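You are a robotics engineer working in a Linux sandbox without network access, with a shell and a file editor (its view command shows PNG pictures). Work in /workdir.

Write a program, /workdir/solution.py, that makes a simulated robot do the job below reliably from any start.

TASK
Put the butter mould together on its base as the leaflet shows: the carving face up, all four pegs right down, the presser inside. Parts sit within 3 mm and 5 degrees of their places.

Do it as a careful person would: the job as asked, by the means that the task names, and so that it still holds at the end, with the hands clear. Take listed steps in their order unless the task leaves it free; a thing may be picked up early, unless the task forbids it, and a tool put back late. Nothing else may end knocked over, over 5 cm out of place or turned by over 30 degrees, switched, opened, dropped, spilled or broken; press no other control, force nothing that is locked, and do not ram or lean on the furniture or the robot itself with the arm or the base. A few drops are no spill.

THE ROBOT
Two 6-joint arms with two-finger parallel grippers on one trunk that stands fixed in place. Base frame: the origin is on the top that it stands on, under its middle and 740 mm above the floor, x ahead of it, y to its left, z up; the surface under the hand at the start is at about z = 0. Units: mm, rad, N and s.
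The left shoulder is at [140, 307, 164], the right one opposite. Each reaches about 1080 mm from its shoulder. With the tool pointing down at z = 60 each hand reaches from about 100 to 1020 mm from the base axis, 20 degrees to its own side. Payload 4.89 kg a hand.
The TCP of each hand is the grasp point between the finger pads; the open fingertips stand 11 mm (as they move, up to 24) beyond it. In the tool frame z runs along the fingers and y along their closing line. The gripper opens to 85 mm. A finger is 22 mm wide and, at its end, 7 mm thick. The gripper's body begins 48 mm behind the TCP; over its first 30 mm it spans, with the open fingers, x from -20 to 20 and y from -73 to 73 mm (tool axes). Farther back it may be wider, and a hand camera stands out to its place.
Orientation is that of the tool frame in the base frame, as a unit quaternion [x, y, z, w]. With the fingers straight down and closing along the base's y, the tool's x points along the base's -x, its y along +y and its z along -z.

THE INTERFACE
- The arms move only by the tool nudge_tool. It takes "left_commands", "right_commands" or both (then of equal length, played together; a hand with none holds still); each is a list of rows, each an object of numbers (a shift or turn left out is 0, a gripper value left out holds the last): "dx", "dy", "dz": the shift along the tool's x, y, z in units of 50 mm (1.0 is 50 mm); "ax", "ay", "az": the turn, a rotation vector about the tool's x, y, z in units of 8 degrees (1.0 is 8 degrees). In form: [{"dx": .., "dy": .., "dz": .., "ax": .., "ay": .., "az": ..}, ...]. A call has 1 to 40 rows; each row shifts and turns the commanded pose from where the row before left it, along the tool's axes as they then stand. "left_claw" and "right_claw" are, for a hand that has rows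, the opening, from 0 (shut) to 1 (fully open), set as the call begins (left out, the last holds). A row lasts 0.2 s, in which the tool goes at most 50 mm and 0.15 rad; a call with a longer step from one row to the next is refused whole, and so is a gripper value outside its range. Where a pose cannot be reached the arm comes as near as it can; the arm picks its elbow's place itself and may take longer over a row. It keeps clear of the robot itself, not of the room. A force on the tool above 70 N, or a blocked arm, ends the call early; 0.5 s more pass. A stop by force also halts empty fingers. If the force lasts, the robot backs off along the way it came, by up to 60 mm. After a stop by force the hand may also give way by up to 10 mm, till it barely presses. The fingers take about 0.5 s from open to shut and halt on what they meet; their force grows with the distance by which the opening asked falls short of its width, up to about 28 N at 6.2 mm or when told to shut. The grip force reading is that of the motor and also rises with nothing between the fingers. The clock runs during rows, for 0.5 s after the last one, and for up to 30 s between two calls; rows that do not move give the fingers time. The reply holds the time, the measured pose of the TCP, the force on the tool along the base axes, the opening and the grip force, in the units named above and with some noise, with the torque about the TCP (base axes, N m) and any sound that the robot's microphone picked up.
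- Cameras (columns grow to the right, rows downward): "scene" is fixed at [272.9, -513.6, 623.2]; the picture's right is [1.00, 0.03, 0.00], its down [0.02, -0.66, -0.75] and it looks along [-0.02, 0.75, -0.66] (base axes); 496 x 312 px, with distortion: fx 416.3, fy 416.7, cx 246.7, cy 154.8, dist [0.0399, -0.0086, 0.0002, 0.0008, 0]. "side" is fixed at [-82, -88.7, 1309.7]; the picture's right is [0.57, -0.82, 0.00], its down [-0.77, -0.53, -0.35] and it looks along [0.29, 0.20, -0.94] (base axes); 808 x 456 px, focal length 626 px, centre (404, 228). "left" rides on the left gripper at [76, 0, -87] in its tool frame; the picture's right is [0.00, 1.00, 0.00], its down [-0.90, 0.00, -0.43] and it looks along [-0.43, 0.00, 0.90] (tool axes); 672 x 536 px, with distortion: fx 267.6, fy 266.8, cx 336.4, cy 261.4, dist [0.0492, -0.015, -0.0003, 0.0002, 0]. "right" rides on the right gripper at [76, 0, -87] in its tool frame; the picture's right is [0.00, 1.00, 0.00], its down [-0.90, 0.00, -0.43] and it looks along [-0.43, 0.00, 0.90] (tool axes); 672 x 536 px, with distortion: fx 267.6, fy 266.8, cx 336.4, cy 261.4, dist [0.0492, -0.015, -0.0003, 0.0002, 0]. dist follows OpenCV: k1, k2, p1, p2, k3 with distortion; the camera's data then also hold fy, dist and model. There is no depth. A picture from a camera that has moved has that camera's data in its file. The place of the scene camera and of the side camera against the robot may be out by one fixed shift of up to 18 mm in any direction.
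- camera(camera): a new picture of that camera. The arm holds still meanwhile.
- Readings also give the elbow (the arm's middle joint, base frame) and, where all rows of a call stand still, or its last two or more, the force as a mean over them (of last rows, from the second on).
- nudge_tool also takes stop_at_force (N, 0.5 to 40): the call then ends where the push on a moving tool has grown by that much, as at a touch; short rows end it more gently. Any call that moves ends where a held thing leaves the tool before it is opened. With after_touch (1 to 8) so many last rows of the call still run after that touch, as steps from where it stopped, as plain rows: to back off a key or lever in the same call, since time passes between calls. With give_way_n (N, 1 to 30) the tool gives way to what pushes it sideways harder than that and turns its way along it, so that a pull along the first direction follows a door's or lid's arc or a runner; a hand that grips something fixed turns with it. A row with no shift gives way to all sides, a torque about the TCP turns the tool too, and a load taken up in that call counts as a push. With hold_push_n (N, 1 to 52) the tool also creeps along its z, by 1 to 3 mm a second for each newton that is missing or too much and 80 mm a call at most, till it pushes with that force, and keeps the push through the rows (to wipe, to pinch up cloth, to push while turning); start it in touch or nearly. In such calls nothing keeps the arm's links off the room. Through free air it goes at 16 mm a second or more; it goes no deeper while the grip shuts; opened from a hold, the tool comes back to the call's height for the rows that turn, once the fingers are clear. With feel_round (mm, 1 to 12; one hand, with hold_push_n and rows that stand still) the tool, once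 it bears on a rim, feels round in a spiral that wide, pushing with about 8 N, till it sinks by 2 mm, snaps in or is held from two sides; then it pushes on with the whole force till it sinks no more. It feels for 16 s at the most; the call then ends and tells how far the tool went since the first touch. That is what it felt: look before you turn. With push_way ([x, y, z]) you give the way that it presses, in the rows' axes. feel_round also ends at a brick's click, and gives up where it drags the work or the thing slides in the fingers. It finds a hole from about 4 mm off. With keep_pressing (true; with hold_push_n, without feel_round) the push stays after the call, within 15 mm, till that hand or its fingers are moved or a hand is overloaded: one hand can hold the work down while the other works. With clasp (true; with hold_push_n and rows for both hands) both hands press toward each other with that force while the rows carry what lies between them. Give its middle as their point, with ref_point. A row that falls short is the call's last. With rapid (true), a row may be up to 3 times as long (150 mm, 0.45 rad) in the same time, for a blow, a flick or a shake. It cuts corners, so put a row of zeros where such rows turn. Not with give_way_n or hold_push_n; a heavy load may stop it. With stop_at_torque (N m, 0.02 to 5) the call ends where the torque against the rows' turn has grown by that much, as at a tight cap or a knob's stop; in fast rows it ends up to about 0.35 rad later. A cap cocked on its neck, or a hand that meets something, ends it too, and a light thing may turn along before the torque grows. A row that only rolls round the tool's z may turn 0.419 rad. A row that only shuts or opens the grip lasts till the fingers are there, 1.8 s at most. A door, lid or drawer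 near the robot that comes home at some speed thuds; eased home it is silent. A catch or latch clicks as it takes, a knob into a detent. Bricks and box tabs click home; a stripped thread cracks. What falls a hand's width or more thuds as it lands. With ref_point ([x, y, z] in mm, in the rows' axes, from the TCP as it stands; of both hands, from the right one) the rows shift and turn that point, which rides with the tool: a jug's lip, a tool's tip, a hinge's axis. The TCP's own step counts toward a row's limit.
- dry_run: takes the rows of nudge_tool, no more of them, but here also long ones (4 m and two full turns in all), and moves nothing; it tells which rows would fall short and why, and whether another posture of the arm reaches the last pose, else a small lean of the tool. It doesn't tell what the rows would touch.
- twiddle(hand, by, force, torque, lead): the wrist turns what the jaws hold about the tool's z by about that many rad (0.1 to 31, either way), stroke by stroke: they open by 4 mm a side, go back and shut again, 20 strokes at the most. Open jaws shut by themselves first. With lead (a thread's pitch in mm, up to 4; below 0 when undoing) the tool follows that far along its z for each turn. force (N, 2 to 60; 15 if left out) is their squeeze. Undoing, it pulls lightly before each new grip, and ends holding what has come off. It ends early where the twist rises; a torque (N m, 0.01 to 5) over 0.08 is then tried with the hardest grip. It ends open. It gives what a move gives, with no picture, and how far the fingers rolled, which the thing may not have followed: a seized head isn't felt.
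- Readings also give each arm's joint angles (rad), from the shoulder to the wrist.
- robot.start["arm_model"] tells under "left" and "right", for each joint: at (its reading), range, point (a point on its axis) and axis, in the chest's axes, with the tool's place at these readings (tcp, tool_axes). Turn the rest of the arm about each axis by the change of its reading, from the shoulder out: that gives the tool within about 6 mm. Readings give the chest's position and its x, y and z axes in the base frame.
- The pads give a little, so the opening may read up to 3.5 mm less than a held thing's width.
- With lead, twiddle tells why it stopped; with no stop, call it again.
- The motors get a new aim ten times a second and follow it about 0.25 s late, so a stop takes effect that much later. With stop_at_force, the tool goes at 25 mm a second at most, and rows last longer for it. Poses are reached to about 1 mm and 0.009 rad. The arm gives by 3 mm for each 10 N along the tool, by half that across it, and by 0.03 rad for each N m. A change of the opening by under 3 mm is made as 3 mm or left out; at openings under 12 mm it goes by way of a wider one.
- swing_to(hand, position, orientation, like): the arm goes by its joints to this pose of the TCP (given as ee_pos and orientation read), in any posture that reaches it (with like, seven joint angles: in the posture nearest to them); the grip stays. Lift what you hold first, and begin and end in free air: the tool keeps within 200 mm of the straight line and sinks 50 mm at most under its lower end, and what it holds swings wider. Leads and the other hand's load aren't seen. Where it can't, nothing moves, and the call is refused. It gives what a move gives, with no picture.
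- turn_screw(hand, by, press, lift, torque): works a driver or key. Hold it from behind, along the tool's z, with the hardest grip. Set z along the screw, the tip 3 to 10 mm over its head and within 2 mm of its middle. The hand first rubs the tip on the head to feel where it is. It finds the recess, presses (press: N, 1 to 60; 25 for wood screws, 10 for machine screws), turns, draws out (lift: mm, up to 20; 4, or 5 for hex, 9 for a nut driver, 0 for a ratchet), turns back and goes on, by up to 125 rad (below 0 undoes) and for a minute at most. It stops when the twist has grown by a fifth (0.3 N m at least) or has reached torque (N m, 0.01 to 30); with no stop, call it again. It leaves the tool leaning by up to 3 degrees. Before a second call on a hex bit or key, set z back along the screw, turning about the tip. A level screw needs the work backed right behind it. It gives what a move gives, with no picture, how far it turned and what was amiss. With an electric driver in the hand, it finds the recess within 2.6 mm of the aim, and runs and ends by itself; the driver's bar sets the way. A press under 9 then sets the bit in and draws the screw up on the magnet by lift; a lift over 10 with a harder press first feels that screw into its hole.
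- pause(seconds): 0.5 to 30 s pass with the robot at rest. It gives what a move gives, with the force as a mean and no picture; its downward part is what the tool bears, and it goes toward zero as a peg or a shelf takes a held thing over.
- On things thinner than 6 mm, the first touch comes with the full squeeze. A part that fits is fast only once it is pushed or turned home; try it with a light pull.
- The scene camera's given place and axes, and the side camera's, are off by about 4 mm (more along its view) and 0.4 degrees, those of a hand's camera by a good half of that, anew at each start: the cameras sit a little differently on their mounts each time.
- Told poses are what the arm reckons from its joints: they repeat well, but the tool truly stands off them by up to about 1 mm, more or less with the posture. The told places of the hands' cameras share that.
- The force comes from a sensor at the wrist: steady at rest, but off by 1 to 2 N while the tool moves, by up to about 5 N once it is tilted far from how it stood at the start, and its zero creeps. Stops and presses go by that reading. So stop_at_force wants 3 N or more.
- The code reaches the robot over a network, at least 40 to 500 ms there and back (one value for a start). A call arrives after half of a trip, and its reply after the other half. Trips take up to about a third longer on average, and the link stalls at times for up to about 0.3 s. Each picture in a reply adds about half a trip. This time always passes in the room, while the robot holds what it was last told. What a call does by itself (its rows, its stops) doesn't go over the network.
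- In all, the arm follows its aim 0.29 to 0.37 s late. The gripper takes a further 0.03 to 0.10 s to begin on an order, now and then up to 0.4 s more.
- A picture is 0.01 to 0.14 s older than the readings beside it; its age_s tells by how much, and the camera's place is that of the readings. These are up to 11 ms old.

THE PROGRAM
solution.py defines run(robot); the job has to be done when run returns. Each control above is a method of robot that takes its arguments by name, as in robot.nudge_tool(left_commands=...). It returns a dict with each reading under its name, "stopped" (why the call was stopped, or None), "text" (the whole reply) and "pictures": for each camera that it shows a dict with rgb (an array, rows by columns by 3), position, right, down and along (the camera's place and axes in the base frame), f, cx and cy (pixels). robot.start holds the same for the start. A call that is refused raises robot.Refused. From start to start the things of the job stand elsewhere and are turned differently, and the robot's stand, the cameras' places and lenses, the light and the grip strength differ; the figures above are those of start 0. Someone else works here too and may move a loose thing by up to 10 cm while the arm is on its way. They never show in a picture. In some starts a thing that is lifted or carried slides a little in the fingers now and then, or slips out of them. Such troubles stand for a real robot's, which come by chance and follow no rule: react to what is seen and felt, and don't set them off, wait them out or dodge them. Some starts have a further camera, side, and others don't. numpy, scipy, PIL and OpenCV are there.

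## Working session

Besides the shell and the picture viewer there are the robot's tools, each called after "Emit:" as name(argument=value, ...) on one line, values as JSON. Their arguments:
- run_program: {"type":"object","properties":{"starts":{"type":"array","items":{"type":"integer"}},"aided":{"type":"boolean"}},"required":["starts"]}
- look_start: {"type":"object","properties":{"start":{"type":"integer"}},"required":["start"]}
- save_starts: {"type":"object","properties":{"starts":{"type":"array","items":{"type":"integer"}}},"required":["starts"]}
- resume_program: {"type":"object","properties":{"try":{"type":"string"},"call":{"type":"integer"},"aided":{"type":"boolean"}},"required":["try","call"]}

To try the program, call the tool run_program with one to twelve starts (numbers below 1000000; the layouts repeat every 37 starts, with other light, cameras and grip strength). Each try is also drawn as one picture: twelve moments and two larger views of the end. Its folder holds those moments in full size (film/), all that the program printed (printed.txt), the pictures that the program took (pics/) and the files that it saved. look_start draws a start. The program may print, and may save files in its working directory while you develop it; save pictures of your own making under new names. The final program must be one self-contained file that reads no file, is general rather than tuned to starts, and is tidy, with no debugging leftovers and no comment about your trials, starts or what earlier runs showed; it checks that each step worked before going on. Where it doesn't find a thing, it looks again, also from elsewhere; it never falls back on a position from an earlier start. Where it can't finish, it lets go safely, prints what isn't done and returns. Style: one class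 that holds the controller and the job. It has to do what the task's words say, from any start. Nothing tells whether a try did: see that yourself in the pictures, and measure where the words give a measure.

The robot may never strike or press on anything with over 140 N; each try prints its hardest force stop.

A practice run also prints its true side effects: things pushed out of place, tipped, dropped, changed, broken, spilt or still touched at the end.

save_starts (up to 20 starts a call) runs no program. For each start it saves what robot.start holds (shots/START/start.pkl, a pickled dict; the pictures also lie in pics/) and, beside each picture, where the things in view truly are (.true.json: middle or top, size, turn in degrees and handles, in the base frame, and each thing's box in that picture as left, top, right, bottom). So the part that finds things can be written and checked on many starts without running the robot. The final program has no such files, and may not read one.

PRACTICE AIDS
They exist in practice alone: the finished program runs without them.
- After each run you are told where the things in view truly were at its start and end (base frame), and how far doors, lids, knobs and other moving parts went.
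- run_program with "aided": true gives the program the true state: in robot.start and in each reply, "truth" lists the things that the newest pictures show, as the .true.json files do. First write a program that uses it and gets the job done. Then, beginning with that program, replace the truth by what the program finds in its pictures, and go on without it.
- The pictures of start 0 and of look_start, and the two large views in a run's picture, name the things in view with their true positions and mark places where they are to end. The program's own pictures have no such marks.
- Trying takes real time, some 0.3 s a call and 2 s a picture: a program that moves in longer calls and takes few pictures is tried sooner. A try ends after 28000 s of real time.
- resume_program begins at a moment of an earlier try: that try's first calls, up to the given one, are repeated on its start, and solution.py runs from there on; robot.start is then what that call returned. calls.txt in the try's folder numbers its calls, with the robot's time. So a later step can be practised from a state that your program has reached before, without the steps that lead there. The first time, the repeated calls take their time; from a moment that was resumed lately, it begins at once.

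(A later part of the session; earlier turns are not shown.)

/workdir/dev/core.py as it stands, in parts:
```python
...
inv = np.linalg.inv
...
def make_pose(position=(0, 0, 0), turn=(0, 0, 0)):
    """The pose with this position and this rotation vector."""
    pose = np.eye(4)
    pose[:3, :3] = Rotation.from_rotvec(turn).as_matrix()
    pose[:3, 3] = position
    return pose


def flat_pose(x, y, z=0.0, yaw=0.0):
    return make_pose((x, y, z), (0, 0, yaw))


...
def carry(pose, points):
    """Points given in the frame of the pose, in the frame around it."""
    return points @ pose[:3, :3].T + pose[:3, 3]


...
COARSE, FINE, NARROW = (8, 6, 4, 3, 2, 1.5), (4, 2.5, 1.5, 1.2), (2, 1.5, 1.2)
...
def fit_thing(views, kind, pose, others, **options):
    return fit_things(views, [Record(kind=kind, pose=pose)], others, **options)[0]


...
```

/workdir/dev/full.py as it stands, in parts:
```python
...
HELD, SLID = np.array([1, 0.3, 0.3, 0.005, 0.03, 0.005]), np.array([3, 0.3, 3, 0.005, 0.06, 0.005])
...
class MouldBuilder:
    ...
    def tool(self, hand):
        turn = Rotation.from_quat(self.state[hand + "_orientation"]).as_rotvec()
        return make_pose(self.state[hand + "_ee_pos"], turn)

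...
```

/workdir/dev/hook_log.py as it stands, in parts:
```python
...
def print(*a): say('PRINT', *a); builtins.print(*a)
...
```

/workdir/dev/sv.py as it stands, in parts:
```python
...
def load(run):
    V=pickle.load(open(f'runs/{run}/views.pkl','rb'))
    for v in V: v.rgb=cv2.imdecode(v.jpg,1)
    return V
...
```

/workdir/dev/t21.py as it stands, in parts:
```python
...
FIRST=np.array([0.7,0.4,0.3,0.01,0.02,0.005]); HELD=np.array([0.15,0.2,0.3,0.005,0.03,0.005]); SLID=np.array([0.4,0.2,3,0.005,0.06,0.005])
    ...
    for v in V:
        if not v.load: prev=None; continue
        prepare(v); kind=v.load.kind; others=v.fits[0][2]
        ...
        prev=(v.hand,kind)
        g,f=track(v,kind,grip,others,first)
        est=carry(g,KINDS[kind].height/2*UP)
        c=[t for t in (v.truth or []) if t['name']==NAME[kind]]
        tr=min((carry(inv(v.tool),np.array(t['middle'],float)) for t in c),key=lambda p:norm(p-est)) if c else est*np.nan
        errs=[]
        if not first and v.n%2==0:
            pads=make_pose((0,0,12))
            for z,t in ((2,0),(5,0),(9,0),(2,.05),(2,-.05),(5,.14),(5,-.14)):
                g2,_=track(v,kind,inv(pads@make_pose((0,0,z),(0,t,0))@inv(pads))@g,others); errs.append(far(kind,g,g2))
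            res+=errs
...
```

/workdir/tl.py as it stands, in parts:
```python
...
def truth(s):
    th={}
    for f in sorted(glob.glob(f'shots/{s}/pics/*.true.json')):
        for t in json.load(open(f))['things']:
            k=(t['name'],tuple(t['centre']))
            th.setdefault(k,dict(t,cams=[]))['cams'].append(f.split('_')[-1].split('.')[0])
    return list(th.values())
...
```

```bash
cd /workdir && python - <<'E'
import pickle,sys
sys.path[:0]=['.','dev']
V=pickle.load(open('runs/018_start12/views.pkl','rb'))
print(V[50].truth[:3])
E
sed -i "s/np.array(t\['middle'\],float)/np.array(t[list(t)[1]],float)/" dev/t21.py; time python dev/t21.py 1 0.1 017_start12 018_start12
```

```text
[{'name': 'mould base', 'centre': [222.0, 104.0, 13.0], 'size': [200.0, 140.0, 26.0], 'yaw': 166.0, 'tilt': 0, 'foot_top_z': [0.0, 26.0]}, {'name': 'carved plate', 'centre': [221.0, 104.0, 25.0], 'size': [109.0, 59.0, 14.0], 'yaw': 166.0, 'tilt': 0, 'foot_top_z': [18.0, 32.0]}, {'name': 'end board', 'centre': [284.0, 88.0, 50.0], 'size': [92.0, 16.0, 55.0], 'yaw': 76.0, 'tilt': 0, 'foot_top_z': [22.0, 77.0]}]
14 plat a0.87 n169   err [ 0.8 -0.1  0.4] pitch 0.1 
15 plat a0.68 n169   err [ 0.4 -0.   0.4] pitch 0.1 
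16 plat a0.81 n169   err [0.3 0.6 0.5] pitch 0.1 [0.1 5.5 0.1 0.2 0.2 5.5 5.5]
17 plat a0.85 n149   err [-0.2  0.3  0.2] pitch -0.0 
21 end  a0.75 n102   err [ 1.   0.3 -0.7] pitch -0.3 
22 end  a0.75 n101   err [0.1 0.7 0. ] pitch -0.5 [0.1 0.1 0.1 0.1 0.1 0.1 0.1]
23 end  a0.85 n102   err [ 0.4  0.3 -0.3] pitch -0.3 
24 end  a0.83 n93   err [ 0.3  0.9 -0.6] pitch -0.4 [0.1 0.1 0.1 0.1 0.2 0.1 0.1]
28 end  a0.75 n110   err [-0.2  0.5 -0.6] pitch 0.1 
29 end  a0.59 n107   err [ 0.7 -0.7 -0.5] pitch -0.2 
30 end  a0.59 n110   err [ 0.2 -0.6 -0.8] pitch 0.1 [0.3 0.3 0.6 0.5 0.6 0.7 0.2]
31 end  a0.58 n102   err [ 0.8 -0.8 -0.8] pitch 0.2 
35 side a0.75 n99   err [ 0.5  0.6 -0.4] pitch 0.0 
36 side a0.91 n99   err [ 0.6 -0.9  0.2] pitch -0.2 [1.5 1.5 1.3 2.1 2.1 1.6 1.1]
37 side a0.92 n98   err [ 0.5 -0.2 -0.5] pitch -0.1 
38 side a0.80 n90   err [ 0.7  0.1 -0.1] pitch -0.5 [0.1 0.4 1.5 0.6 0.2 0.4 0.4]
42 side a0.76 n130   err [ 0.  -0.1 -0.3] pitch 0.1 
51 side a0.76 n130   err [ 0.6  1.  -0.3] pitch 0.2 
52 side a0.75 n131   err [ 0.4  0.3 -0.6] pitch 0.1 [0.7 0.7 0.6 0.3 0.3 0.9 1. ]
53 side a0.79 n133 R err [ 1.4 -0.5 -0.2] pitch -0.1 
54 side a0.80 n132   err [ 1.2  0.1 -0.6] pitch 0.3 [0.1 0.1 0.2 0.2 0.2 0.1 0.5]
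55 side a0.77 n132   err [ 0.7  0.3 -0.4] pitch 0.2 
56 side a0.85 n132   err [ 0.6  0.2 -0.5] pitch 0.2 [0.4 0.4 0.5 0.5 0.4 0.4 0.4]
57 side a0.79 n132   err [ 1.1 -0.2 -0.3] pitch -0.0 
58 side a0.80 n132   err [ 0.6  0.2 -0.6] pitch 0.2 [0.1 0.1 0.2 0.2 0.2 0.2 0.1]
59 side a0.78 n131   err [ 1.3  0.2 -0.6] pitch 0.2 
60 side a0.77 n132   err [ 0.1 -0.1 -0.1] pitch 0.2 [0.4 0.3 0.4 0.3 0.4 0.5 0.2]
61 side a0.79 n131   err [0.4 0.  0.1] pitch 0.2 
62 side a0.76 n132   err [ 0.1 -0.2 -0.5] pitch 0.2 [0.4 0.5 0.2 0.5 3.2 0.4 0.6]
63 side a0.82 n131   err [ 0.6 -0.4 -0.4] pitch 0.3 
64 side a0.76 n132   err [ 0.4 -0.2 -0. ] pitch 0.2 [0.3 0.4 0.1 0.3 0.4 0.5 0.2]Traceback (most recent call last):
  File "/workdir/dev/t21.py", line 26, in <module>
    prepare(v); kind=v.load.kind; others=v.fits[0][2]
                                         ~~~~~~^^^
IndexError: list index out of range

real	0m29.733s
user	0m29.501s
sys	0m0.245s
```

```bash
cd /workdir && sed -i "s/if not v.load: prev=None; continue/if not v.load: prev=None; continue\n        if not v.fits: continue/" dev/t21.py; time python dev/t21.py 1 0.1 018_start12;  python dev/sv.py 018_start12 16 29 37 101 -z 160,100,520,450,1.9
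```

```text
14 plat a0.86 n168   err [0.6 0.2 0.5] pitch 0.1 
15 plat a0.71 n168   err [-0.3 -0.2  0.6] pitch 0.1 
16 plat a0.79 n168   err [-0.7  0.   0.6] pitch 0.1 [0.1 5.  0.1 5.  0.2 5.  5. ]
17 plat a0.84 n148   err [0.2 0.1 0.4] pitch -0.0 
21 end  a0.79 n104   err [ 1.   0.4 -0.6] pitch -0.2 
22 end  a0.76 n103   err [ 0.4  1.1 -0.5] pitch -0.4 [0.2 0.2 0.2 0.2 0.2 0.2 0.2]
23 end  a0.85 n103   err [-0.3  0.5  0.3] pitch -0.4 
24 end  a0.83 n95   err [-0.   0.8 -0.4] pitch -0.4 [0.1 0.2 0.3 0.1 0.3 0.3 0.1]
28 end  a0.77 n106   err [-0.4 -0.2 -0.6] pitch -0.4 
29 end  a0.69 n104   err [-0.  -0.5 -0.4] pitch -0.6 
30 end  a0.69 n113 R err [ 0.6  0.1 -0.4] pitch 0.9 [0.1 0.2 0.1 0.3 0.3 0.1 0.1]
31 end  a0.70 n102   err [ 0.7 -0.4 -0.2] pitch 0.5 
35 side a0.78 n130   err [-0.5 -0.1 -0.7] pitch -0.2 
36 side a0.59 n130   err [ 0.1 -0.6 -0. ] pitch -0.2 [0.5 3.1 4.6 0.5 0.5 3.3 2.9]
37 side a0.72 n130   err [ 0.2 -0.4 -0.6] pitch -0.3 
38 side a0.83 n129 R err [-0.5 -0.4 -1.3] pitch 2.3 [0.  1.1 8.7 0.4 0.5 1.2 1.3]
39 side a0.87 n122   err [-0.  -0.7 -0.5] pitch 2.2 
43 side a0.81 n123   err [ 0.1  0.4 -0.6] pitch -0.0 
44 side a0.73 n123   err [ 1.   0.3 -0.5] pitch -0.2 [1.3 1.4 1.2 1.5 1.2 1.4 1.3]
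45 side a0.77 n123   err [ 0.5  0.7 -0.1] pitch -0.4 
46 side a0.76 n118   err [ 1.3  0.3 -0.4] pitch -0.2 [0.3 0.1 0.2 0.9 0.2 0.2 0.1]
50 peg a0.44 n57   err [-0.6  0.8  0. ] pitch -0.0 
51 peg a0.65 n99 R err [ 4.1 -0.1  1. ] pitch -6.7 
52 peg a0.61 n98   err [ 3.8 -0.9  0.1] pitch -6.2 [0.3 0.5 7.3 0.1 5.3 0.4 0.5]
53 peg a0.60 n78   err [ 3.6  0.  -0.3] pitch -6.1 
54 peg a0.60 n77   err [ 3.3  0.2 -0.2] pitch -6.3 [3.3 1.9 1.  2.6 2.6 3.7 2.6]
55 peg a0.67 n10 R err [ 1.3  0.3 -0.7] pitch -3.2 
59 peg a0.56 n54   err [-0.2  1.4  0.1] pitch -0.2 
60 peg a0.84 n99 R err [2.7 0.3 0.3] pitch -4.3 [4.  3.9 3.9 0.4 0.8 4.  3.9]
61 peg a0.81 n100   err [ 2.8  0.1 -0.3] pitch -5.0 
62 peg a0.83 n25   err [ 1.8  0.6 -0.2] pitch -4.6 [7.2 1.1 4.6 2.3 2.  2.4 5.5]
66 peg a0.44 n54   err [-0.8  0.7  0.3] pitch 0.0 
67 peg a0.75 n102   err [ 0.3 -0.1  0.9] pitch -0.3 
68 peg a0.82 n96 R err [ 5.2 -0.5  0. ] pitch -6.1 [0.6 0.6 0.7 0.3 0.4 0.4 0.5]
69 peg a0.62 n8   err [ 4.8 -0.2 -0.2] pitch -6.4 
73 peg a0.83 n54   err [ 0.2 -0.2 -0.3] pitch -0.2 
74 peg a0.76 n106 R err [ 0.9 -0.3 -0.2] pitch -0.9 [0.  0.1 0.  0.1 0.  0.1 0.1]
75 peg a0.65 n104   err [ 1.1 -0.2  0. ] pitch -0.8 
76 peg a0.80 n76 R err [ 5.7 -0.2 -4.4] pitch -6.2 [2.1 2.5 2.2 2.3 2.6 3.2 2.4]
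77 peg a0.77 n78   err [ 5.2 -0.1 -4.7] pitch -6.1 
78 peg a0.82 n78   err [ 5.7 -0.9 -4.6] pitch -6.2 [1.6 2.6 1.7 1.3 3.6 5.8 2.3]
79 peg a0.75 n78   err [ 6.2 -0.2 -4.4] pitch -6.9 
80 peg a0.76 n77   err [ 6.5 -0.4 -4.5] pitch -7.0 [1.8 2.9 9.5 1.9 4.2 1.8 8.1]
81 peg a0.74 n77   err [ 6.3 -0.9 -4.5] pitch -7.2 
82 peg a0.78 n77   err [ 6.3 -0.8 -4.6] pitch -7.1 [1.4 3.4 2.2 0.9 3.1 2.5 2.8]
83 peg a0.78 n76   err [ 6.3 -1.  -4.8] pitch -6.9 
84 peg a0.77 n77   err [ 6.8 -1.  -4.6] pitch -7.3 [1.2 2.7 1.4 1.9 2.2 2.5 2.3]
85 peg a0.79 n76   err [ 6.7 -1.  -4.8] pitch -7.2 
86 peg a0.77 n76 R err [ 8.7 -0.5 -6.2] pitch -9.1 [1.1 2.8 1.6 2.8 2.8 1.6 2.8]
87 peg a0.85 n105 R err [ 1.6  0.5 -1.7] pitch -0.4 
88 peg a0.90 n105   err [ 1.   0.8 -1.4] pitch -0.3 [0.3 1.2 0.2 0.4 1.6 0.1 0.7]
89 peg a0.91 n92   err [ 0.9  0.5 -1.3] pitch -0.4 
90 peg a0.84 n105   err [ 2.  -0.5 -1.5] pitch -0.4 [1.1 0.6 0.7 0.3 0.5 0.5 0.5]
91 peg a0.89 n105   err [ 1.8 -0.7 -1.4] pitch -0.4 
92 peg a0.90 n105   err [ 2.   0.4 -1.5] pitch -0.4 [0.5 1.3 0.  1.1 1.2 0.  1.4]
93 peg a0.64 n105   err [ 1.1 -0.2 -0.9] pitch -0.3 
94 peg a0.74 n100 R err [ 6.6  0.1 -4. ] pitch -7.8 [2.  2.9 3.2 0.6 0.5 4.3 2.7]
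95 peg a0.40 n35   err [ 7.3 -0.7 -4.1] pitch -7.8 
99 pres a0.66 n126   err [ 0.5  0.6 -1.6] pitch 0.4 
100 pres a0.63 n127   err [ 0.5 -0.5 -1.4] pitch 1.0 [0.2 0.2 0.2 4.4 1.1 5.1 0.3]
101 pres a0.67 n127   err [ 0.9 -0.1 -1.5] pitch 1.0 
102 pres a0.78 n62 R err [ 0.8  0.4 -1.6] pitch 1.3 [1.4 0.6 0.6 0.7 0.3 1.  2.5]
112 peg a0.52 n154   err [ 0.5 -0.4  0.5] pitch 0.4 
113 peg a0.93 n151 R err [-0.2  0.1 -1.7] pitch 1.4 
114 peg a0.46 n112   err [ 0.3  0.1 -0.2] pitch -0.3 
115 peg a0.75 n113 R err [ 1.2 -0.2  0.3] pitch -1.5 
116 peg a0.86 n113   err [ 1.  -0.  -0.4] pitch -1.5 [0.1 0.1 0.5 0.2 0.1 0.1 0.2]
117 peg a0.71 n12   err [ 0.7 -0.6 -0.8] pitch -1.7 
189 >1: 0.5185185185185185 >2: 0.328042328042328
real	0m53.883s
user	0m53.559s
sys	0m0.449s
```

View /workdir/a.jpg

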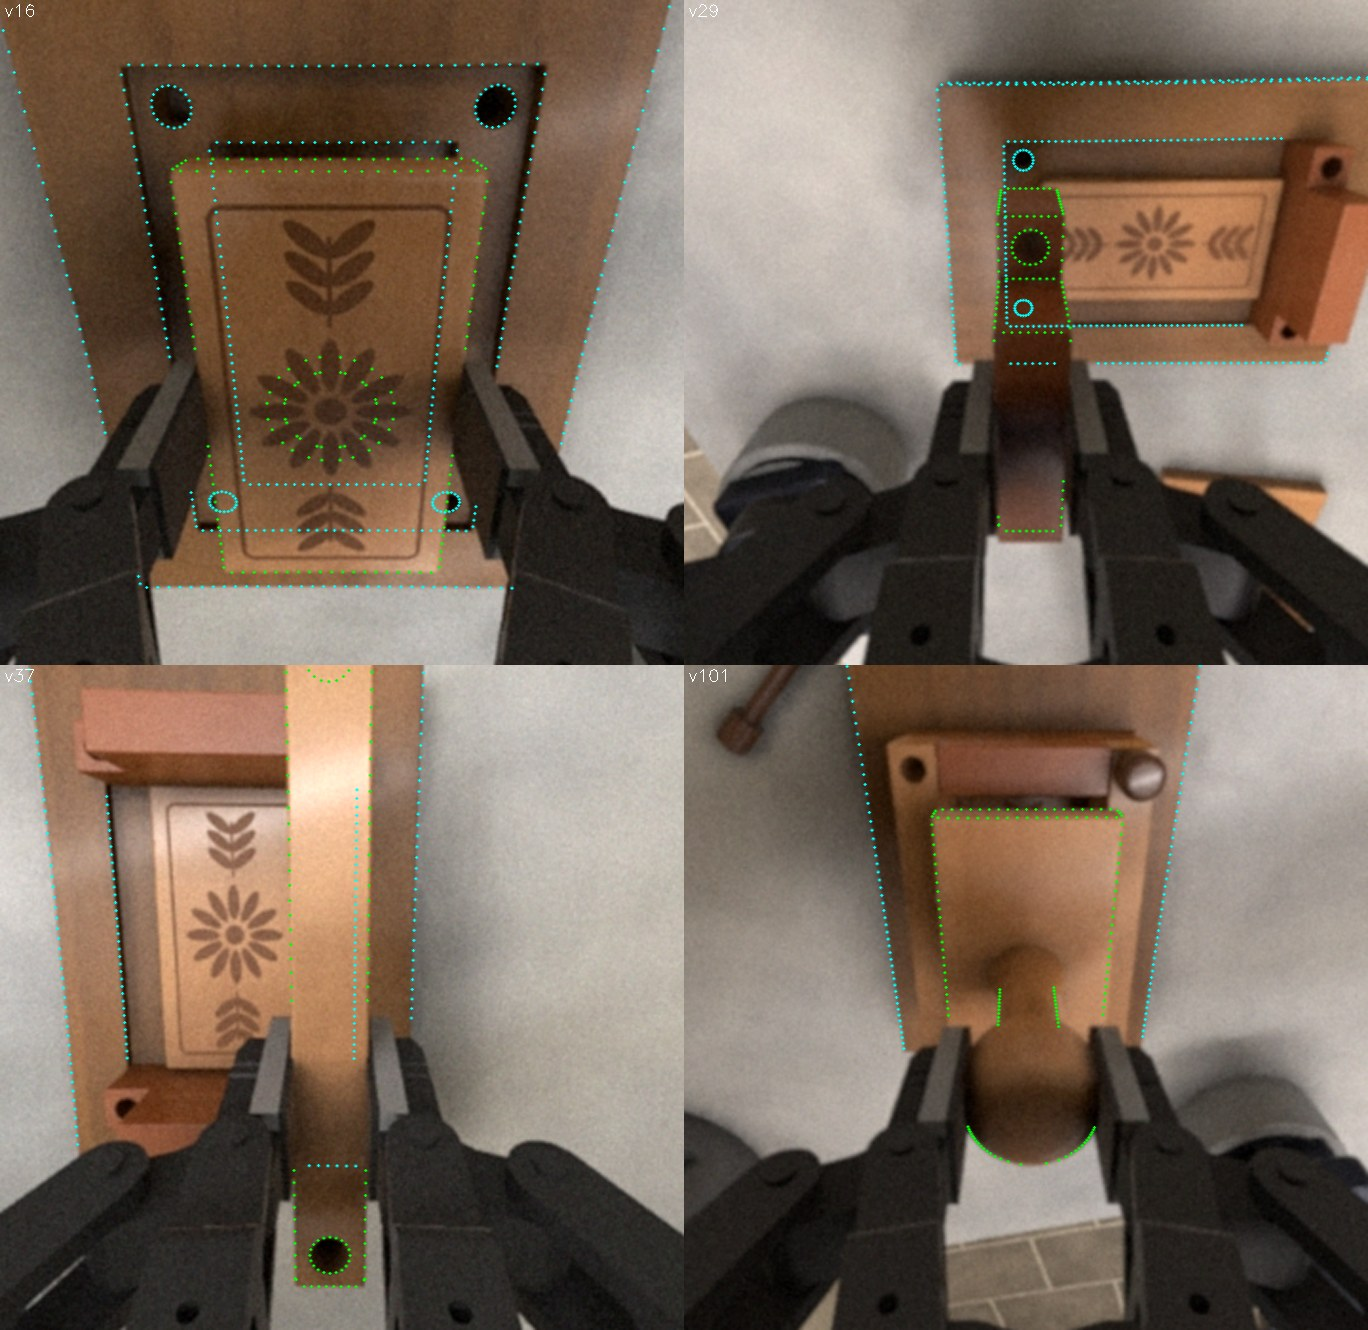

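```bash
cd /workdir && ls runs; python - <<'E'
import pickle,sys,glob
sys.path[:0]=['.','dev']
for f in sorted(glob.glob('runs/*/views.pkl')):
    try:
        V=pickle.load(open(f,'rb'))
        print(f,len(V),sorted(vars(V[-1]).keys()) if f.endswith(('0/views.pkl')) else '', bool(getattr(V[-1],'truth',None)))
    except Exception as e: print(f,e)
E
```

```text
003_start0
004_start0
005_start0
006_start20
007_start20
008_start20
009_start0
009_start11
009_start2
010_start1
010_start14
010_start17
010_start21
010_start25
010_start26
010_start30
010_start31
010_start33
010_start36
010_start8
010_start9
011_start0
012_start0
013_start1
013_start3
013_start4
013_start5
013_start6
013_start7
014_start1
014_start3
014_start4
014_start7
015_start3
016_start1
016_start10
016_start12
016_start13
016_start15
016_start4
016_start6
016_start7
017_start12
018_start12
runs/009_start0/views.pkl 12 ['camera', 'centre', 'dist', 'focal', 'hand', 'joints', 'opening', 'rgb', 'tool'] False
runs/009_start11/views.pkl 12  False
runs/009_start2/views.pkl 12  False
runs/010_start1/views.pkl 12  False
runs/010_start14/views.pkl 12  False
runs/010_start17/views.pkl 12  False
runs/010_start21/views.pkl 12  False
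runs/010_start25/views.pkl 12  False
runs/010_start26/views.pkl 12  False
runs/010_start30/views.pkl 12 ['camera', 'centre', 'dist', 'focal', 'hand', 'joints', 'opening', 'rgb', 'tool'] False
runs/010_start31/views.pkl 12  False
runs/010_start33/views.pkl 12  False
runs/010_start36/views.pkl 12  False
runs/010_start8/views.pkl 12  False
runs/010_start9/views.pkl 12  False
runs/011_start0/views.pkl 23 ['call', 'camera', 'centre', 'contrast', 'dist', 'fits', 'focal', 'hand', 'joints', 'jpg', 'n', 'opening', 'tool', 'truth'] True
runs/012_start0/views.pkl 43 ['call', 'camera', 'centre', 'contrast', 'dist', 'fits', 'focal', 'hand', 'joints', 'jpg', 'n', 'opening', 'tool', 'truth'] True
runs/013_start1/views.pkl 64  True
runs/013_start3/views.pkl 64  True
runs/013_start4/views.pkl 64  True
runs/013_start5/views.pkl 59  True
runs/013_start6/views.pkl 64  True
runs/013_start7/views.pkl 52  True
runs/014_start1/views.pkl 17  True
runs/014_start3/views.pkl 17  True
runs/014_start4/views.pkl 17  True
runs/014_start7/views.pkl 17  True
runs/015_start3/views.pkl 73  True
runs/016_start10/views.pkl 96 ['call', 'camera', 'centre', 'contrast', 'dist', 'fits', 'focal', 'hand', 'joints', 'jpg', 'n', 'opening', 'tool', 'truth'] True
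runs/016_start13/views.pkl 106  True
runs/016_start15/views.pkl 71  True
runs/016_start4/views.pkl 57  True
runs/016_start6/views.pkl 77  True
runs/016_start7/views.pkl 56  True
runs/017_start12/views.pkl 103  True
runs/018_start12/views.pkl 125  True
```

```bash
cd /workdir && cat > dev/t22.py <<'E'
"""true in-hand places along each carry"""
import sys,glob; sys.path[:0]=['.','dev']
from core import *
import pickle
np.set_printoptions(suppress=True,precision=0,linewidth=200)
for f in sorted(g for a in sys.argv[1:] for g in glob.glob(f'runs/{a}*/views.pkl')):
    V=pickle.load(open(f,'rb')); seq=[]; out=[]
    def flush():
        if len(seq)>1:
            P=np.array([s[2] for s in seq]); d=P-P[0]
            if np.abs(d[:,[0,2]]).max()>2.5 or max(s[3] for s in seq)>4: out.append(f'   {seq[0][1]}: '+' '.join(f'v{s[0]}({x[0]:.0f},{x[2]:.0f};{s[3]})' for s,x in zip(seq,d)))
        seq.clear()
    for v in V:
        if not v.truth: continue
        W={'carved plate':(59,14),'end board':(16,55,59),'side board':(16,55),'corner peg':(15,8),'butter presser':(32,18,12)}
        c=[(t,carry(inv(v.tool),np.array(t['centre']))) for t in v.truth if t['name'] in W and any(abs(v.opening-w)<1.2 for w in W[t['name']])]
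        c=[(t,p) for t,p in c if abs(p[1])<4 and abs(p[0])<50 and 0<p[2]<70]
        if not c or (seq and seq[0][1]!=c[0][0]['name']): flush()
        if c: seq.append((v.n,c[0][0]['name'],c[0][1],c[0][0]['tilt']))
    flush(); print(f.split('/')[1]); print('\n'.join(out))
E
python dev/t22.py 012 013 015 016 017 018
```

```text
012_start0

013_start1
   side board: v38(0,0;0) v39(-0,-0;0) v40(-0,1;0) v41(-0,1;0) v42(0,-1;12)
013_start3
   side board: v38(0,0;0) v39(1,0;2) v40(1,-0;3) v41(1,0;3) v42(2,0;13)
013_start4
   side board: v38(0,0;0) v39(1,1;0) v40(1,0;0) v41(1,0;0) v42(-0,-1;12)
013_start5
   end board: v22(0,0;0) v23(-1,3;0) v24(-1,3;1) v25(-1,3;1) v26(-1,3;0)
013_start6
   side board: v38(0,0;0) v39(-1,0;0) v40(-1,1;0) v41(-1,0;0) v42(-1,-0;14)
013_start7
   end board: v22(0,0;0) v23(-1,5;0) v24(-1,6;1) v25(-0,6;1) v26(-0,5;0)
015_start3

016_start10
   end board: v76(0,0;0) v77(-0,0;0) v78(-0,-0;0) v79(0,-0;0) v80(-0,-7;0)
016_start13

016_start15

016_start4

016_start6

016_start7

017_start12
   side board: v51(0,0;1) v52(-0,-0;1) v53(0,5;1) v54(0,5;6) v55(-0,5;1) v56(-0,5;5) v57(0,5;1) v58(-0,5;5) v59(0,5;4) v60(-1,6;4) v61(-0,6;4) v62(-1,5;4) v63(-0,5;4) v64(-0,6;4) v65(-1,6;1) v66(-1,5;1) v67(-1,8;0) v68(-0,12;0) v69(-1,12;0) v70(0,12;0) v71(0,12;7) v72(-0,12;0) v73(-1,12;0) v74(-2,12;0) v75(-1,19;1) v76(-0,19;0) v77(-0,19;0) v78(-0,20;0) v79(-1,19;8) v80(-1,19;1) v81(-1,20;2) v82(-1,19;2) v83(-2,19;2) v84(-1,19;2) v85(-1,19;2) v86(-1,19;2) v87(-1,19;9) v88(-1,19;3) v89(-2,19;3) v90(-3,19;3) v91(-2,19;3) v92(-2,19;3) v93(-1,19;4) v94(-2,19;9) v95(-2,18;3) v96(-2,19;3) v97(-2,19;3) v98(-2,19;3) v99(-2,19;3) v100(-2,18;3) v101(-2,19;4) v102(-1,19;9)
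018_start12
   corner peg: v112(0,0;87) v113(-1,-0;38) v114(-14,32;38) v115(-15,34;1) v116(-15,33;1)
```

```bash
cd /workdir && python - <<'E'
s=open('dev/t21.py').read()
a=s.index('FIRST='); b=s.index('def far')
s=s[:a]+'''FIRST=np.array([0.7,0.4,0.3,0.01,0.01,0.005]); HELD=np.array([0.2,0.2,0.3,0.005,0.006,0.005]); SLID=np.array([0.2,0.2,3,0.005,0.004,0.005]); TURNED=np.array([0.3,0.2,0.5,0.005,0.05,0.005])
LAM=float(sys.argv[1]); MARG=float(sys.argv[2])
def score(f): return f.support-LAM*(f.count-f.support)
def track(v,kind,grip,others,first=False,touched=False):
    down=v.tool[2,:3]*-1
    pads=v.tool@make_pose((0,0,12),(0,np.arctan2(down[0],down[2]),0))
    def ff(s,sp,r): return fit_thing([v],kind,pads@s@inv(pads)@v.tool@grip,others,spreads=sp,reaches=r,pivot=pads)
    f=ff(np.eye(4),FIRST if first else HELD,NARROW)
    if not first:
        rs=[ff(flat_pose(0,0,z),SLID,FINE) for z in (-5,-2.5,0,2.5,5,7.5,10,13)]
        if touched and kind!='peg': rs+=[ff(make_pose(turn=(0,t,0)),TURNED,FINE) for t in (-.2,-.14,-.08,-.03,.03,.08,.14,.2)]
        r=max(rs,key=score)
        if score(r)>score(f)+MARG*f.count+3: f=r; f.riv=1
    return (inv(v.tool)@f.pose if f.agreement>0.45 else grip),f
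'''+s[b:]
s=s.replace("g,f=track(v,kind,grip,others,first)","cnt=0 if first else cnt+1; g,f=track(v,kind,grip,others,first,cnt>2)")
s=s.replace("((2,0),(5,0),(9,0),(2,.05),(2,-.05),(5,.14),(5,-.14))","((2,0),(3.3,0),(5,0),(7,0),(12,0))+((0,.05),(0,-.12))*(cnt>2 and kind!='peg')").replace("@g,others); errs","@g,others,False,cnt>2); errs").replace("v.n%2==0","True")
open('dev/t21.py','w').write(s)
E
time python dev/t21.py 0.5 0.05 018_start12
```

```text
14 plat a0.86 n168   err [0.6 0.2 0.5] pitch 0.1 
15 plat a0.72 n168   err [-0.3 -0.2  0.6] pitch 0.1 [0.  0.1 0.  0.  0.1]
16 plat a0.81 n168   err [-0.7  0.   0.7] pitch 0.1 [0.1 0.1 0.1 0.1 0.1]
17 plat a0.85 n147   err [0.2 0.1 0.5] pitch -0.0 [0.4 0.1 0.1 0.1 0.1 0.1 0.1]
21 end  a0.78 n105   err [ 1.   0.4 -0.6] pitch -0.2 
22 end  a0.76 n103   err [ 0.4  1.1 -0.5] pitch -0.3 [0.1 0.1 0.1 0.1 0.1]
23 end  a0.85 n103   err [-0.3  0.5  0.3] pitch -0.3 [0.1 0.1 0.  0.  0.1]
24 end  a0.84 n95   err [-0.   0.8 -0.3] pitch -0.4 [0.  0.  0.1 0.1 0.2 0.1 0.2]
28 end  a0.78 n106   err [-0.4 -0.2 -0.6] pitch -0.2 
29 end  a0.69 n105   err [-0.  -0.5 -0.4] pitch -0.3 [0.1 0.1 0.1 0.1 0.1]
30 end  a0.60 n106   err [ 0.6  0.1 -0.5] pitch -0.2 [0.1 0.2 0.2 0.3 0.4]
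31 end  a0.74 n101 R err [ 0.6 -0.4 -0.2] pitch 0.4 [0.  0.  0.1 0.1 0.3 0.3 0.3]
35 side a0.78 n130   err [-0.5 -0.1 -0.7] pitch -0.1 
36 side a0.60 n130   err [ 0.1 -0.6 -0. ] pitch -0.1 [0.3 0.6 2.1 2.9 4.5]
37 side a0.73 n130   err [ 0.2 -0.4 -0.5] pitch -0.2 [0.3 0.5 2.1 2.9 4.3]
38 side a0.82 n130 R err [-0.5 -0.4 -1.3] pitch 2.3 [0.4 0.6 1.9 2.5 4.2 0.  0. ]
39 side a0.87 n122   err [-0.  -0.7 -0.5] pitch 2.3 [0.3 0.5 0.8 2.9 3.4 0.1 0.1]
43 side a0.81 n123   err [ 0.1  0.4 -0.6] pitch -0.0 
44 side a0.71 n123   err [ 0.9  0.3 -0.5] pitch -0.1 [0.4 0.4 0.3 0.4 0.4]
45 side a0.77 n123   err [ 0.5  0.7 -0. ] pitch -0.3 [0.1 0.3 0.3 0.2 0.2]
46 side a0.78 n118   err [ 1.3  0.3 -0.4] pitch -0.2 [0.1 0.1 0.1 0.1 0.1 0.1 0.1]
50 peg a0.41 n56   err [-0.6  0.8  0. ] pitch -0.0 
51 peg a0.50 n103   err [-0.3  0.3  1.3] pitch -0.0 [2.  0.1 5.  0.1 0.1]
52 peg a0.48 n103   err [-0.1 -0.5  0.4] pitch -0.2 [0.1 0.1 5.  6.9 0.1]
53 peg a0.43 n82   err [-0.2  0.5  0.1] pitch -0.2 [ 2.   3.3  5.   7.  12. ]
54 peg a0.46 n82   err [-0.7  0.5  0.1] pitch -0.2 [2.  3.3 5.  7.  0.2]
55 peg a0.50 n11   err [-0.8  0.6  0.1] pitch -0.1 [0.4 0.4 0.4 0.4 0.4]
59 peg a0.55 n53   err [-0.3  1.4  0.1] pitch -0.0 
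60 peg a0.56 n101   err [-0.2  0.6  0.8] pitch -0.2 [0.4 0.4 0.3 0.3 0.3]
61 peg a0.61 n102   err [-0.4  0.1  0.3] pitch -0.3 [0.2 0.3 0.2 0.2 0.2]
62 peg a0.69 n24   err [-1.1  0.6  0.4] pitch -0.3 [0.1 0.1 0.  0.  0. ]
66 peg a0.45 n53   err [-0.8  0.7  0.3] pitch 0.0 
67 peg a0.72 n103 R err [ 0.2 -0.1  1. ] pitch -0.1 [0.4 0.4 0.4 0.3 0.3]
68 peg a0.66 n102   err [ 1.2 -0.4  0.9] pitch -0.2 [0.2 0.2 0.1 0.1 0.3]
69 peg a0.60 n10   err [ 0.5 -0.1  0.6] pitch -0.2 [0.1 0.1 0.1 0.1 0.3]
73 peg a0.83 n54   err [ 0.1 -0.2 -0.3] pitch -0.1 
74 peg a0.68 n106 R err [ 0.7 -0.3 -0.1] pitch -0.3 [0.5 0.5 0.4 0.4 0.4]
75 peg a0.65 n106   err [ 0.9 -0.2  0.1] pitch -0.4 [0.1 0.  0.1 0.  0.2]
76 peg a0.67 n83   err [ 0.8 -0.1 -0.6] pitch -0.4 [0.2 0.1 0.1 0.2 0.3]
77 peg a0.79 n81   err [ 0.5  0.  -0.9] pitch -0.5 [0.1 0.3 0.1 0.1 0.1]
78 peg a0.82 n86   err [ 1.  -0.7 -0.8] pitch -0.6 [0.1 0.1 0.  0.1 0. ]
79 peg a0.66 n83   err [ 1.  -0.1 -0.6] pitch -0.7 [0.  0.  0.1 0.1 0.2]
80 peg a0.77 n81   err [ 1.3 -0.2 -0.7] pitch -0.7 [0.1 0.2 0.3 0.3 0.4]
81 peg a0.75 n92   err [ 1.  -0.7 -0.7] pitch -0.7 [0.1 0.1 0.2 0.3 0.5]
82 peg a0.68 n88   err [ 0.9 -0.6 -0.7] pitch -0.6 [0.1 0.2 0.3 0.2 0.5]
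83 peg a0.77 n88   err [ 1.2 -0.9 -0.8] pitch -0.6 [0.  0.  0.5 0.5 0.5]
84 peg a0.66 n80   err [ 1.3 -0.8 -0.7] pitch -0.7 [0.1 0.1 0.2 0.3 0.5]
85 peg a0.81 n84   err [ 1.3 -0.8 -0.8] pitch -0.6 [0.2 0.3 0.4 0.5 0.7]
86 peg a0.66 n88   err [ 1.4 -0.3 -0.9] pitch -0.5 [0.3 0.3 0.5 0.4 0.7]
87 peg a0.81 n103   err [ 1.1  0.5 -0.6] pitch -0.5 [0.3 0.3 0.3 0.1 0.1]
88 peg a0.91 n104   err [ 0.5  0.8 -0.5] pitch -0.5 [0.3 0.  0.3 0.  0. ]
89 peg a0.91 n93   err [ 0.4  0.4 -0.4] pitch -0.6 [0.1 0.  0.  0.  0. ]
90 peg a0.86 n104   err [ 1.5 -0.6 -0.6] pitch -0.6 [0.1 0.1 0.  0.1 0.1]
91 peg a0.92 n103   err [ 1.3 -0.7 -0.6] pitch -0.6 [0.1 0.1 0.1 0.1 0.1]
92 peg a0.91 n104   err [ 1.5  0.4 -0.7] pitch -0.6 [0.3 0.1 0.3 0.1 0.1]
93 peg a0.66 n104   err [ 0.7 -0.2 -0.1] pitch -0.5 [0.1 0.1 0.1 0.1 0.2]
94 peg a0.63 n104   err [ 0.9 -0.1 -0.6] pitch -0.5 [0.1 0.2 0.4 0.7 1.1]
95 peg a0.50 n103   err [ 1.6 -0.9 -0.6] pitch -0.5 [0.4 0.5 0.5 0.8 1.3]
99 pres a0.66 n126   err [ 0.5  0.6 -1.6] pitch 0.3 
100 pres a0.61 n127   err [ 0.6 -0.5 -1.3] pitch 0.6 [0.3 0.3 0.3 0.3 0.3]
101 pres a0.70 n127   err [ 0.8 -0.1 -1.4] pitch 0.8 [0.2 0.3 0.4 0.6 1. ]
102 pres a0.79 n61 R err [ 0.8  0.4 -1.3] pitch 0.8 [0.2 0.3 0.5 0.7 1.2 2.1 2.1]
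112 peg a0.50 n152   err [ 0.6 -0.4  0.4] pitch 0.1 
113 peg a0.85 n153   err [-0.2  0.1 -0.3] pitch -0.1 [ 2.   3.3  5.   7.  12. ]
114 peg a0.45 n113   err [ 0.3  0.8 -0.2] pitch 0.0 
115 peg a0.65 n113   err [-0.   0.4  0.8] pitch 0.1 [0.3 0.3 0.3 0.4 0.4]
116 peg a0.56 n112   err [-0.2  0.2  0.1] pitch -0.0 [0.4 0.4 0.5 0.7 0.8]
117 peg a0.71 n12   err [-0.6 -0.4 -0.2] pitch 0.0 [0.1 0.2 0.3 0.4 0.6]
294 >1: 0.11904761904761904 >2: 0.08843537414965986
real	0m38.704s
user	0m38.072s
sys	0m0.575s
```

```bash
cd /workdir && sed -i 's/HELD=np.array(\[0.2,0.2,0.3,0.005,0.006,0.005\]); SLID=np.array(\[0.2,0.2,3,0.005,0.004,0.005\])/HELD=np.array([0.25,0.5,0.3,0.012,0.006,0.008]); SLID=np.array([0.25,0.5,3,0.012,0.004,0.008])/; s/pads=make_pose((0,0,12))$/pads=make_pose((0,0,12),(0,np.arctan2(-v.tool[2,0],-v.tool[2,2]),0))/; s/agreement>0.45/agreement>0.4/' dev/t21.py; python dev/t21.py 0.5 0.05 018_start12 | awk 'NR>8 && NR<33 || NR>62';  python dev/sv.py 018_start12 50 51 53 60 -n -z 290,200,380,330,3.8
```

```text
28 end  a0.78 n106   err [-0.4 -0.2 -0.6] pitch -0.2 
29 end  a0.69 n105   err [-0.  -0.5 -0.4] pitch -0.3 [0.2 0.2 0.2 0.2 0.2]
30 end  a0.62 n107   err [ 0.6  0.1 -0.6] pitch -0.2 [0.2 0.2 0.2 0.2 0.2]
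31 end  a0.71 n99   err [ 0.7 -0.3 -0.3] pitch -0.1 [0.1 0.1 0.1 0.1 0.1 0.3 0.4]
35 side a0.78 n130   err [-0.5 -0.1 -0.7] pitch -0.1 
36 side a0.59 n130   err [ 0.1 -0.6 -0. ] pitch -0.1 [0. 0. 0. 0. 0.]
37 side a0.72 n130   err [ 0.2 -0.4 -0.6] pitch -0.2 [0.1 0.1 0.1 0.1 0.1]
38 side a0.83 n130 R err [-0.5 -0.4 -1.3] pitch 2.3 [0.1 0.1 0.1 0.1 0.1 0.1 0.1]
39 side a0.87 n121   err [ 0.  -0.7 -0.4] pitch 2.3 [0.1 0.1 0.1 0.1 0.1 0.  0. ]
43 side a0.81 n123   err [ 0.1  0.4 -0.6] pitch -0.0 
44 side a0.74 n123   err [ 0.9  0.3 -0.5] pitch -0.1 [0.4 0.4 0.4 0.4 0.4]
45 side a0.79 n123   err [ 0.5  0.7 -0. ] pitch -0.3 [0.4 0.3 0.3 0.4 0.4]
46 side a0.77 n118   err [ 1.4  0.3 -0.4] pitch -0.2 [0.1 0.1 0.1 0.1 0.1 0.1 0.1]
50 peg a0.41 n56   err [-0.4  1.   0. ] pitch -0.1 
51 peg a0.61 n109 R err [-0.1  2.2 -0.1] pitch -0.1 [1.3 1.4 1.4 1.3 1.3]
52 peg a0.55 n110   err [ 0.1  1.5 -0.9] pitch -0.1 [2.  3.2 2.2 0.2 1.8]
53 peg a0.47 n87 R err [-0.   2.4 -0.2] pitch -0.1 [ 1.9  0.1  1.   0.5 12. ]
54 peg a0.38 n86   err [-0.5  2.6 -0.2] pitch -0.1 [2.  3.3 1.5 1.  0.8]
55 peg a0.35 n12   err [-0.5  2.7 -0.1] pitch -0.1 [ 0.4  3.3  5.   0.4 12. ]
59 peg a0.55 n53   err [-0.3  1.4  0.1] pitch -0.0 
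60 peg a0.60 n102   err [-0.   0.5  0.8] pitch -0.3 [0.7 0.7 0.7 0.7 0.6]
61 peg a0.66 n103   err [-0.2 -0.   0.2] pitch -0.4 [0.3 0.4 0.5 0.3 0.3]
62 peg a0.77 n25   err [-1.   0.6  0.3] pitch -0.4 [0.1 0.1 0.1 0.1 0.1]
66 peg a0.45 n53   err [-0.8  0.7  0.3] pitch -0.0 
112 peg a0.50 n152   err [ 0.6 -0.4  0.4] pitch 0.1 
113 peg a0.83 n152   err [-0.2 -0.  -0.3] pitch -0.1 [0.4 0.3 0.7 0.4 0.4]
114 peg a0.45 n113   err [ 0.2  0.1 -0.2] pitch -0.0 
115 peg a0.59 n109   err [-0.1  0.2  0.9] pitch -0.1 [0.2 0.1 0.1 0.2 0.1]
116 peg a0.79 n112   err [-0.1  0.   0.2] pitch -0.3 [0.3 0.2 0.3 0.3 0.3]
117 peg a0.67 n10   err [-0.5 -0.6 -0.2] pitch -0.3 [0.  0.1 0.  0.  0. ]
294 >1: 0.10204081632653061 >2: 0.06462585034013606
```

View /workdir/a.jpg

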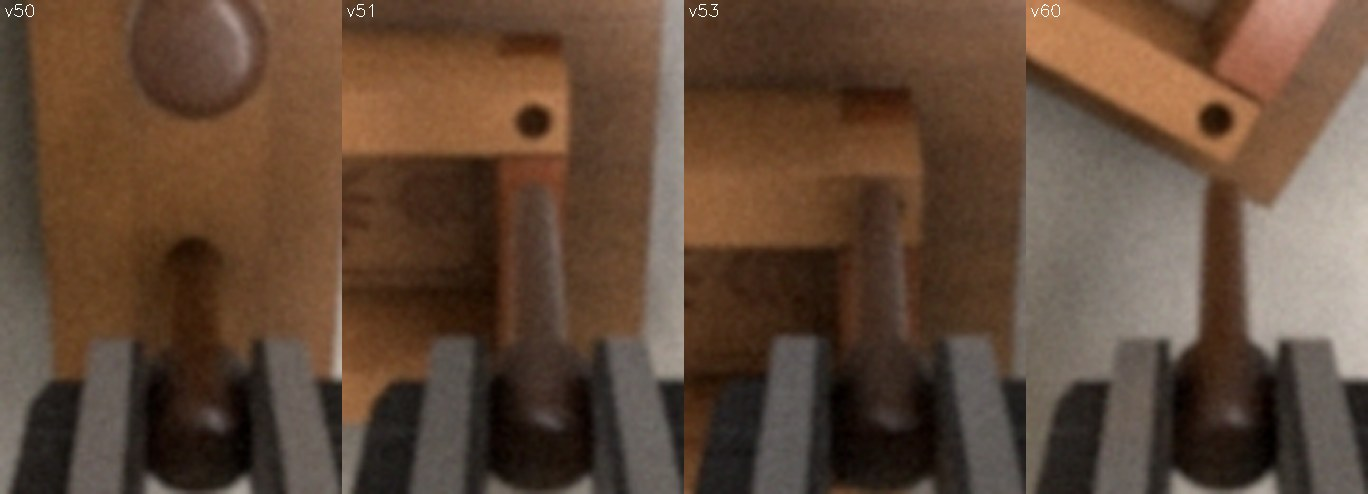

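```bash
cd /workdir && grep -n "" runs/018_start12/calls.txt | sed -n 262,268p | cut -c1-200; cat > solution.py <<'E'
import numpy as np
def run(robot):
    print(robot.start.get('left_ee_pos'))
    r=robot.nudge_tool(left_commands=[{"dz":0.0}]*2, hold_push_n=6, feel_round=7)
    print(r['text'][:900])
    print([ (t['name'],t['centre'],t['tilt']) for t in r.get('truth',[]) if t['name'] in('corner peg','mould base')])
    r=robot.camera(camera='left')
    print([ (t['name'],t['centre'],t['tilt']) for t in r.get('truth',[]) if t['name'] in('corner peg','mould base')])
E
```

```text
262:262 559.4 s nudge_tool
263:263 561.6 s nudge_tool
264:264 561.8 s camera
265:265 563.9 s nudge_tool
266:266 566.0 s nudge_tool
267:267 566.2 s camera
268:268 568.4 s nudge_tool
```

Emit:
resume_program(try="018_start12", call=266, aided=true)

```text
start 12: the program ran to its end; ended at 584 s after 2 calls; force stops 0; side effects: bm peg is still touched; picture: runs/019_start12/film.png
truly, at the start (base frame, mm): mould base middle [223.0, 104.0, 13.0], turned 165.0 degrees; carved plate middle [433.0, 260.0, 7.0], turned 83.0 degrees; end board middle [478.0, 167.0, 28.0], turned 8.0 degrees; side board middle [395.0, 428.0, 28.0], turned -79.0 degrees; end board middle [307.0, -348.0, 28.0], turned 139.0 degrees; side board middle [204.0, 398.0, 28.0], turned 102.0 degrees; corner peg middle [458.0, -1.0, 49.0], turned -78.0 degrees; corner peg middle [469.0, -50.0, 49.0], turned -78.0 degrees; corner peg middle [479.0, -99.0, 49.0], turned -78.0 degrees; corner peg middle [489.0, -148.0, 49.0], turned -78.0 degrees; butter presser middle [248.0, -110.0, 42.0], turned -21.0 degrees; leaflet middle [662.0, 43.0, 133.0], turned -89.0 degrees; buttermilk basin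 middle [650.0, -360.0, 43.0], turned -90.0 degrees; peg block middle [474.0, -74.0, 18.0], turned -78.0 degrees
truly, at the end (base frame, mm): mould base middle [222.0, 104.0, 13.0], turned 165.0 degrees; carved plate middle [222.0, 103.0, 25.0], turned 166.0 degrees; end board middle [284.0, 87.0, 50.0], turned 75.0 degrees; side board middle [213.0, 67.0, 50.0], turned 165.0 degrees; end board middle [162.0, 120.0, 50.0], turned -105.0 degrees; side board middle [234.0, 141.0, 51.0], turned 166.0 degrees; corner peg middle [152.0, 83.0, 53.0], turned -87.0 degrees; corner peg middle [172.0, 157.0, 56.0], turned -71.0 degrees; corner peg middle [274.0, 50.0, 53.0], turned 165.0 degrees; corner peg middle [301.0, 131.0, 117.0], turned -75.0 degrees; butter presser middle [248.0, -110.0, 42.0], turned -21.0 degrees; peg block middle [474.0, -74.0, 18.0], turned -78.0 degrees; leaflet middle [662.0, 43.0, 133.0], turned -89.0 degrees
[295.7, 130.0, 171.4]
t: 583.4
left_ee_pos: [301.9, 129.6, 169.0]
left_orientation: [0.791, 0.612, 0.0, 0.001]
left_ft_force: [-0.7, 1.2, 3.1]
left_mean force: [0.0, 0.14, 5.2]
left_wrist_torque: [0.08, 0.06, -0.02]
left_width: 14.8
left_grasp_force: 36.5
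left_joint angles: [0.513, -0.243, 0.0, 2.25, 2.009, 1.569, -1.312]
left_elbow: [-32.9, 463.8, 576.9]
right_ee_pos: [231.9, -406.7, 694.6]
right_orientation: [0.387, 0.922, 0.002, 0.0]
right_ft_force: [0.2, 0.1, -0.3]
right_mean force: [0.06, 0.06, -0.14]
right_wrist_torque: [0.01, 0.02, 0.0]
right_width: 22.9
right_grasp_force: 0.0
right_joint angles: [-0.82, -0.305, 0.0, 0.661, 0.353, 1.567, -0.023]
right_elbow: [-21.8, -321.9, 569.0]
left joints allow a turn about the tool's z of: [1.745, -4.363]
the left tool went since the first touch: [6.0, -0.4, -2.4]
chest position: [0.0, 0.1, 163.8]
chest axes: [[1.0, 0.0, 0.0], [0.0, 1.0, 0.0], [0.0, 0.0, 1.0]]
[('mould base', [222.0, 104.0, 13.0], 0), ('corner peg', [152.0, 83.0, 53.0], 0), ('corner peg', [172.0, 157.0, 56.0], 2), ('corner peg', [274.0, 50.0, 53.0], 0), ('corner peg', [301.0, 131.0, 117.0], 2)]
[('mould base', [222.0, 104.0, 13.0], 0), ('corner peg', [152.0, 83.0, 53.0], 0), ('corner peg', [172.0, 157.0, 56.0], 2), ('corner peg', [274.0, 50.0, 53.0], 0), ('corner peg', [301.0, 131.0, 117.0], 2)]
```

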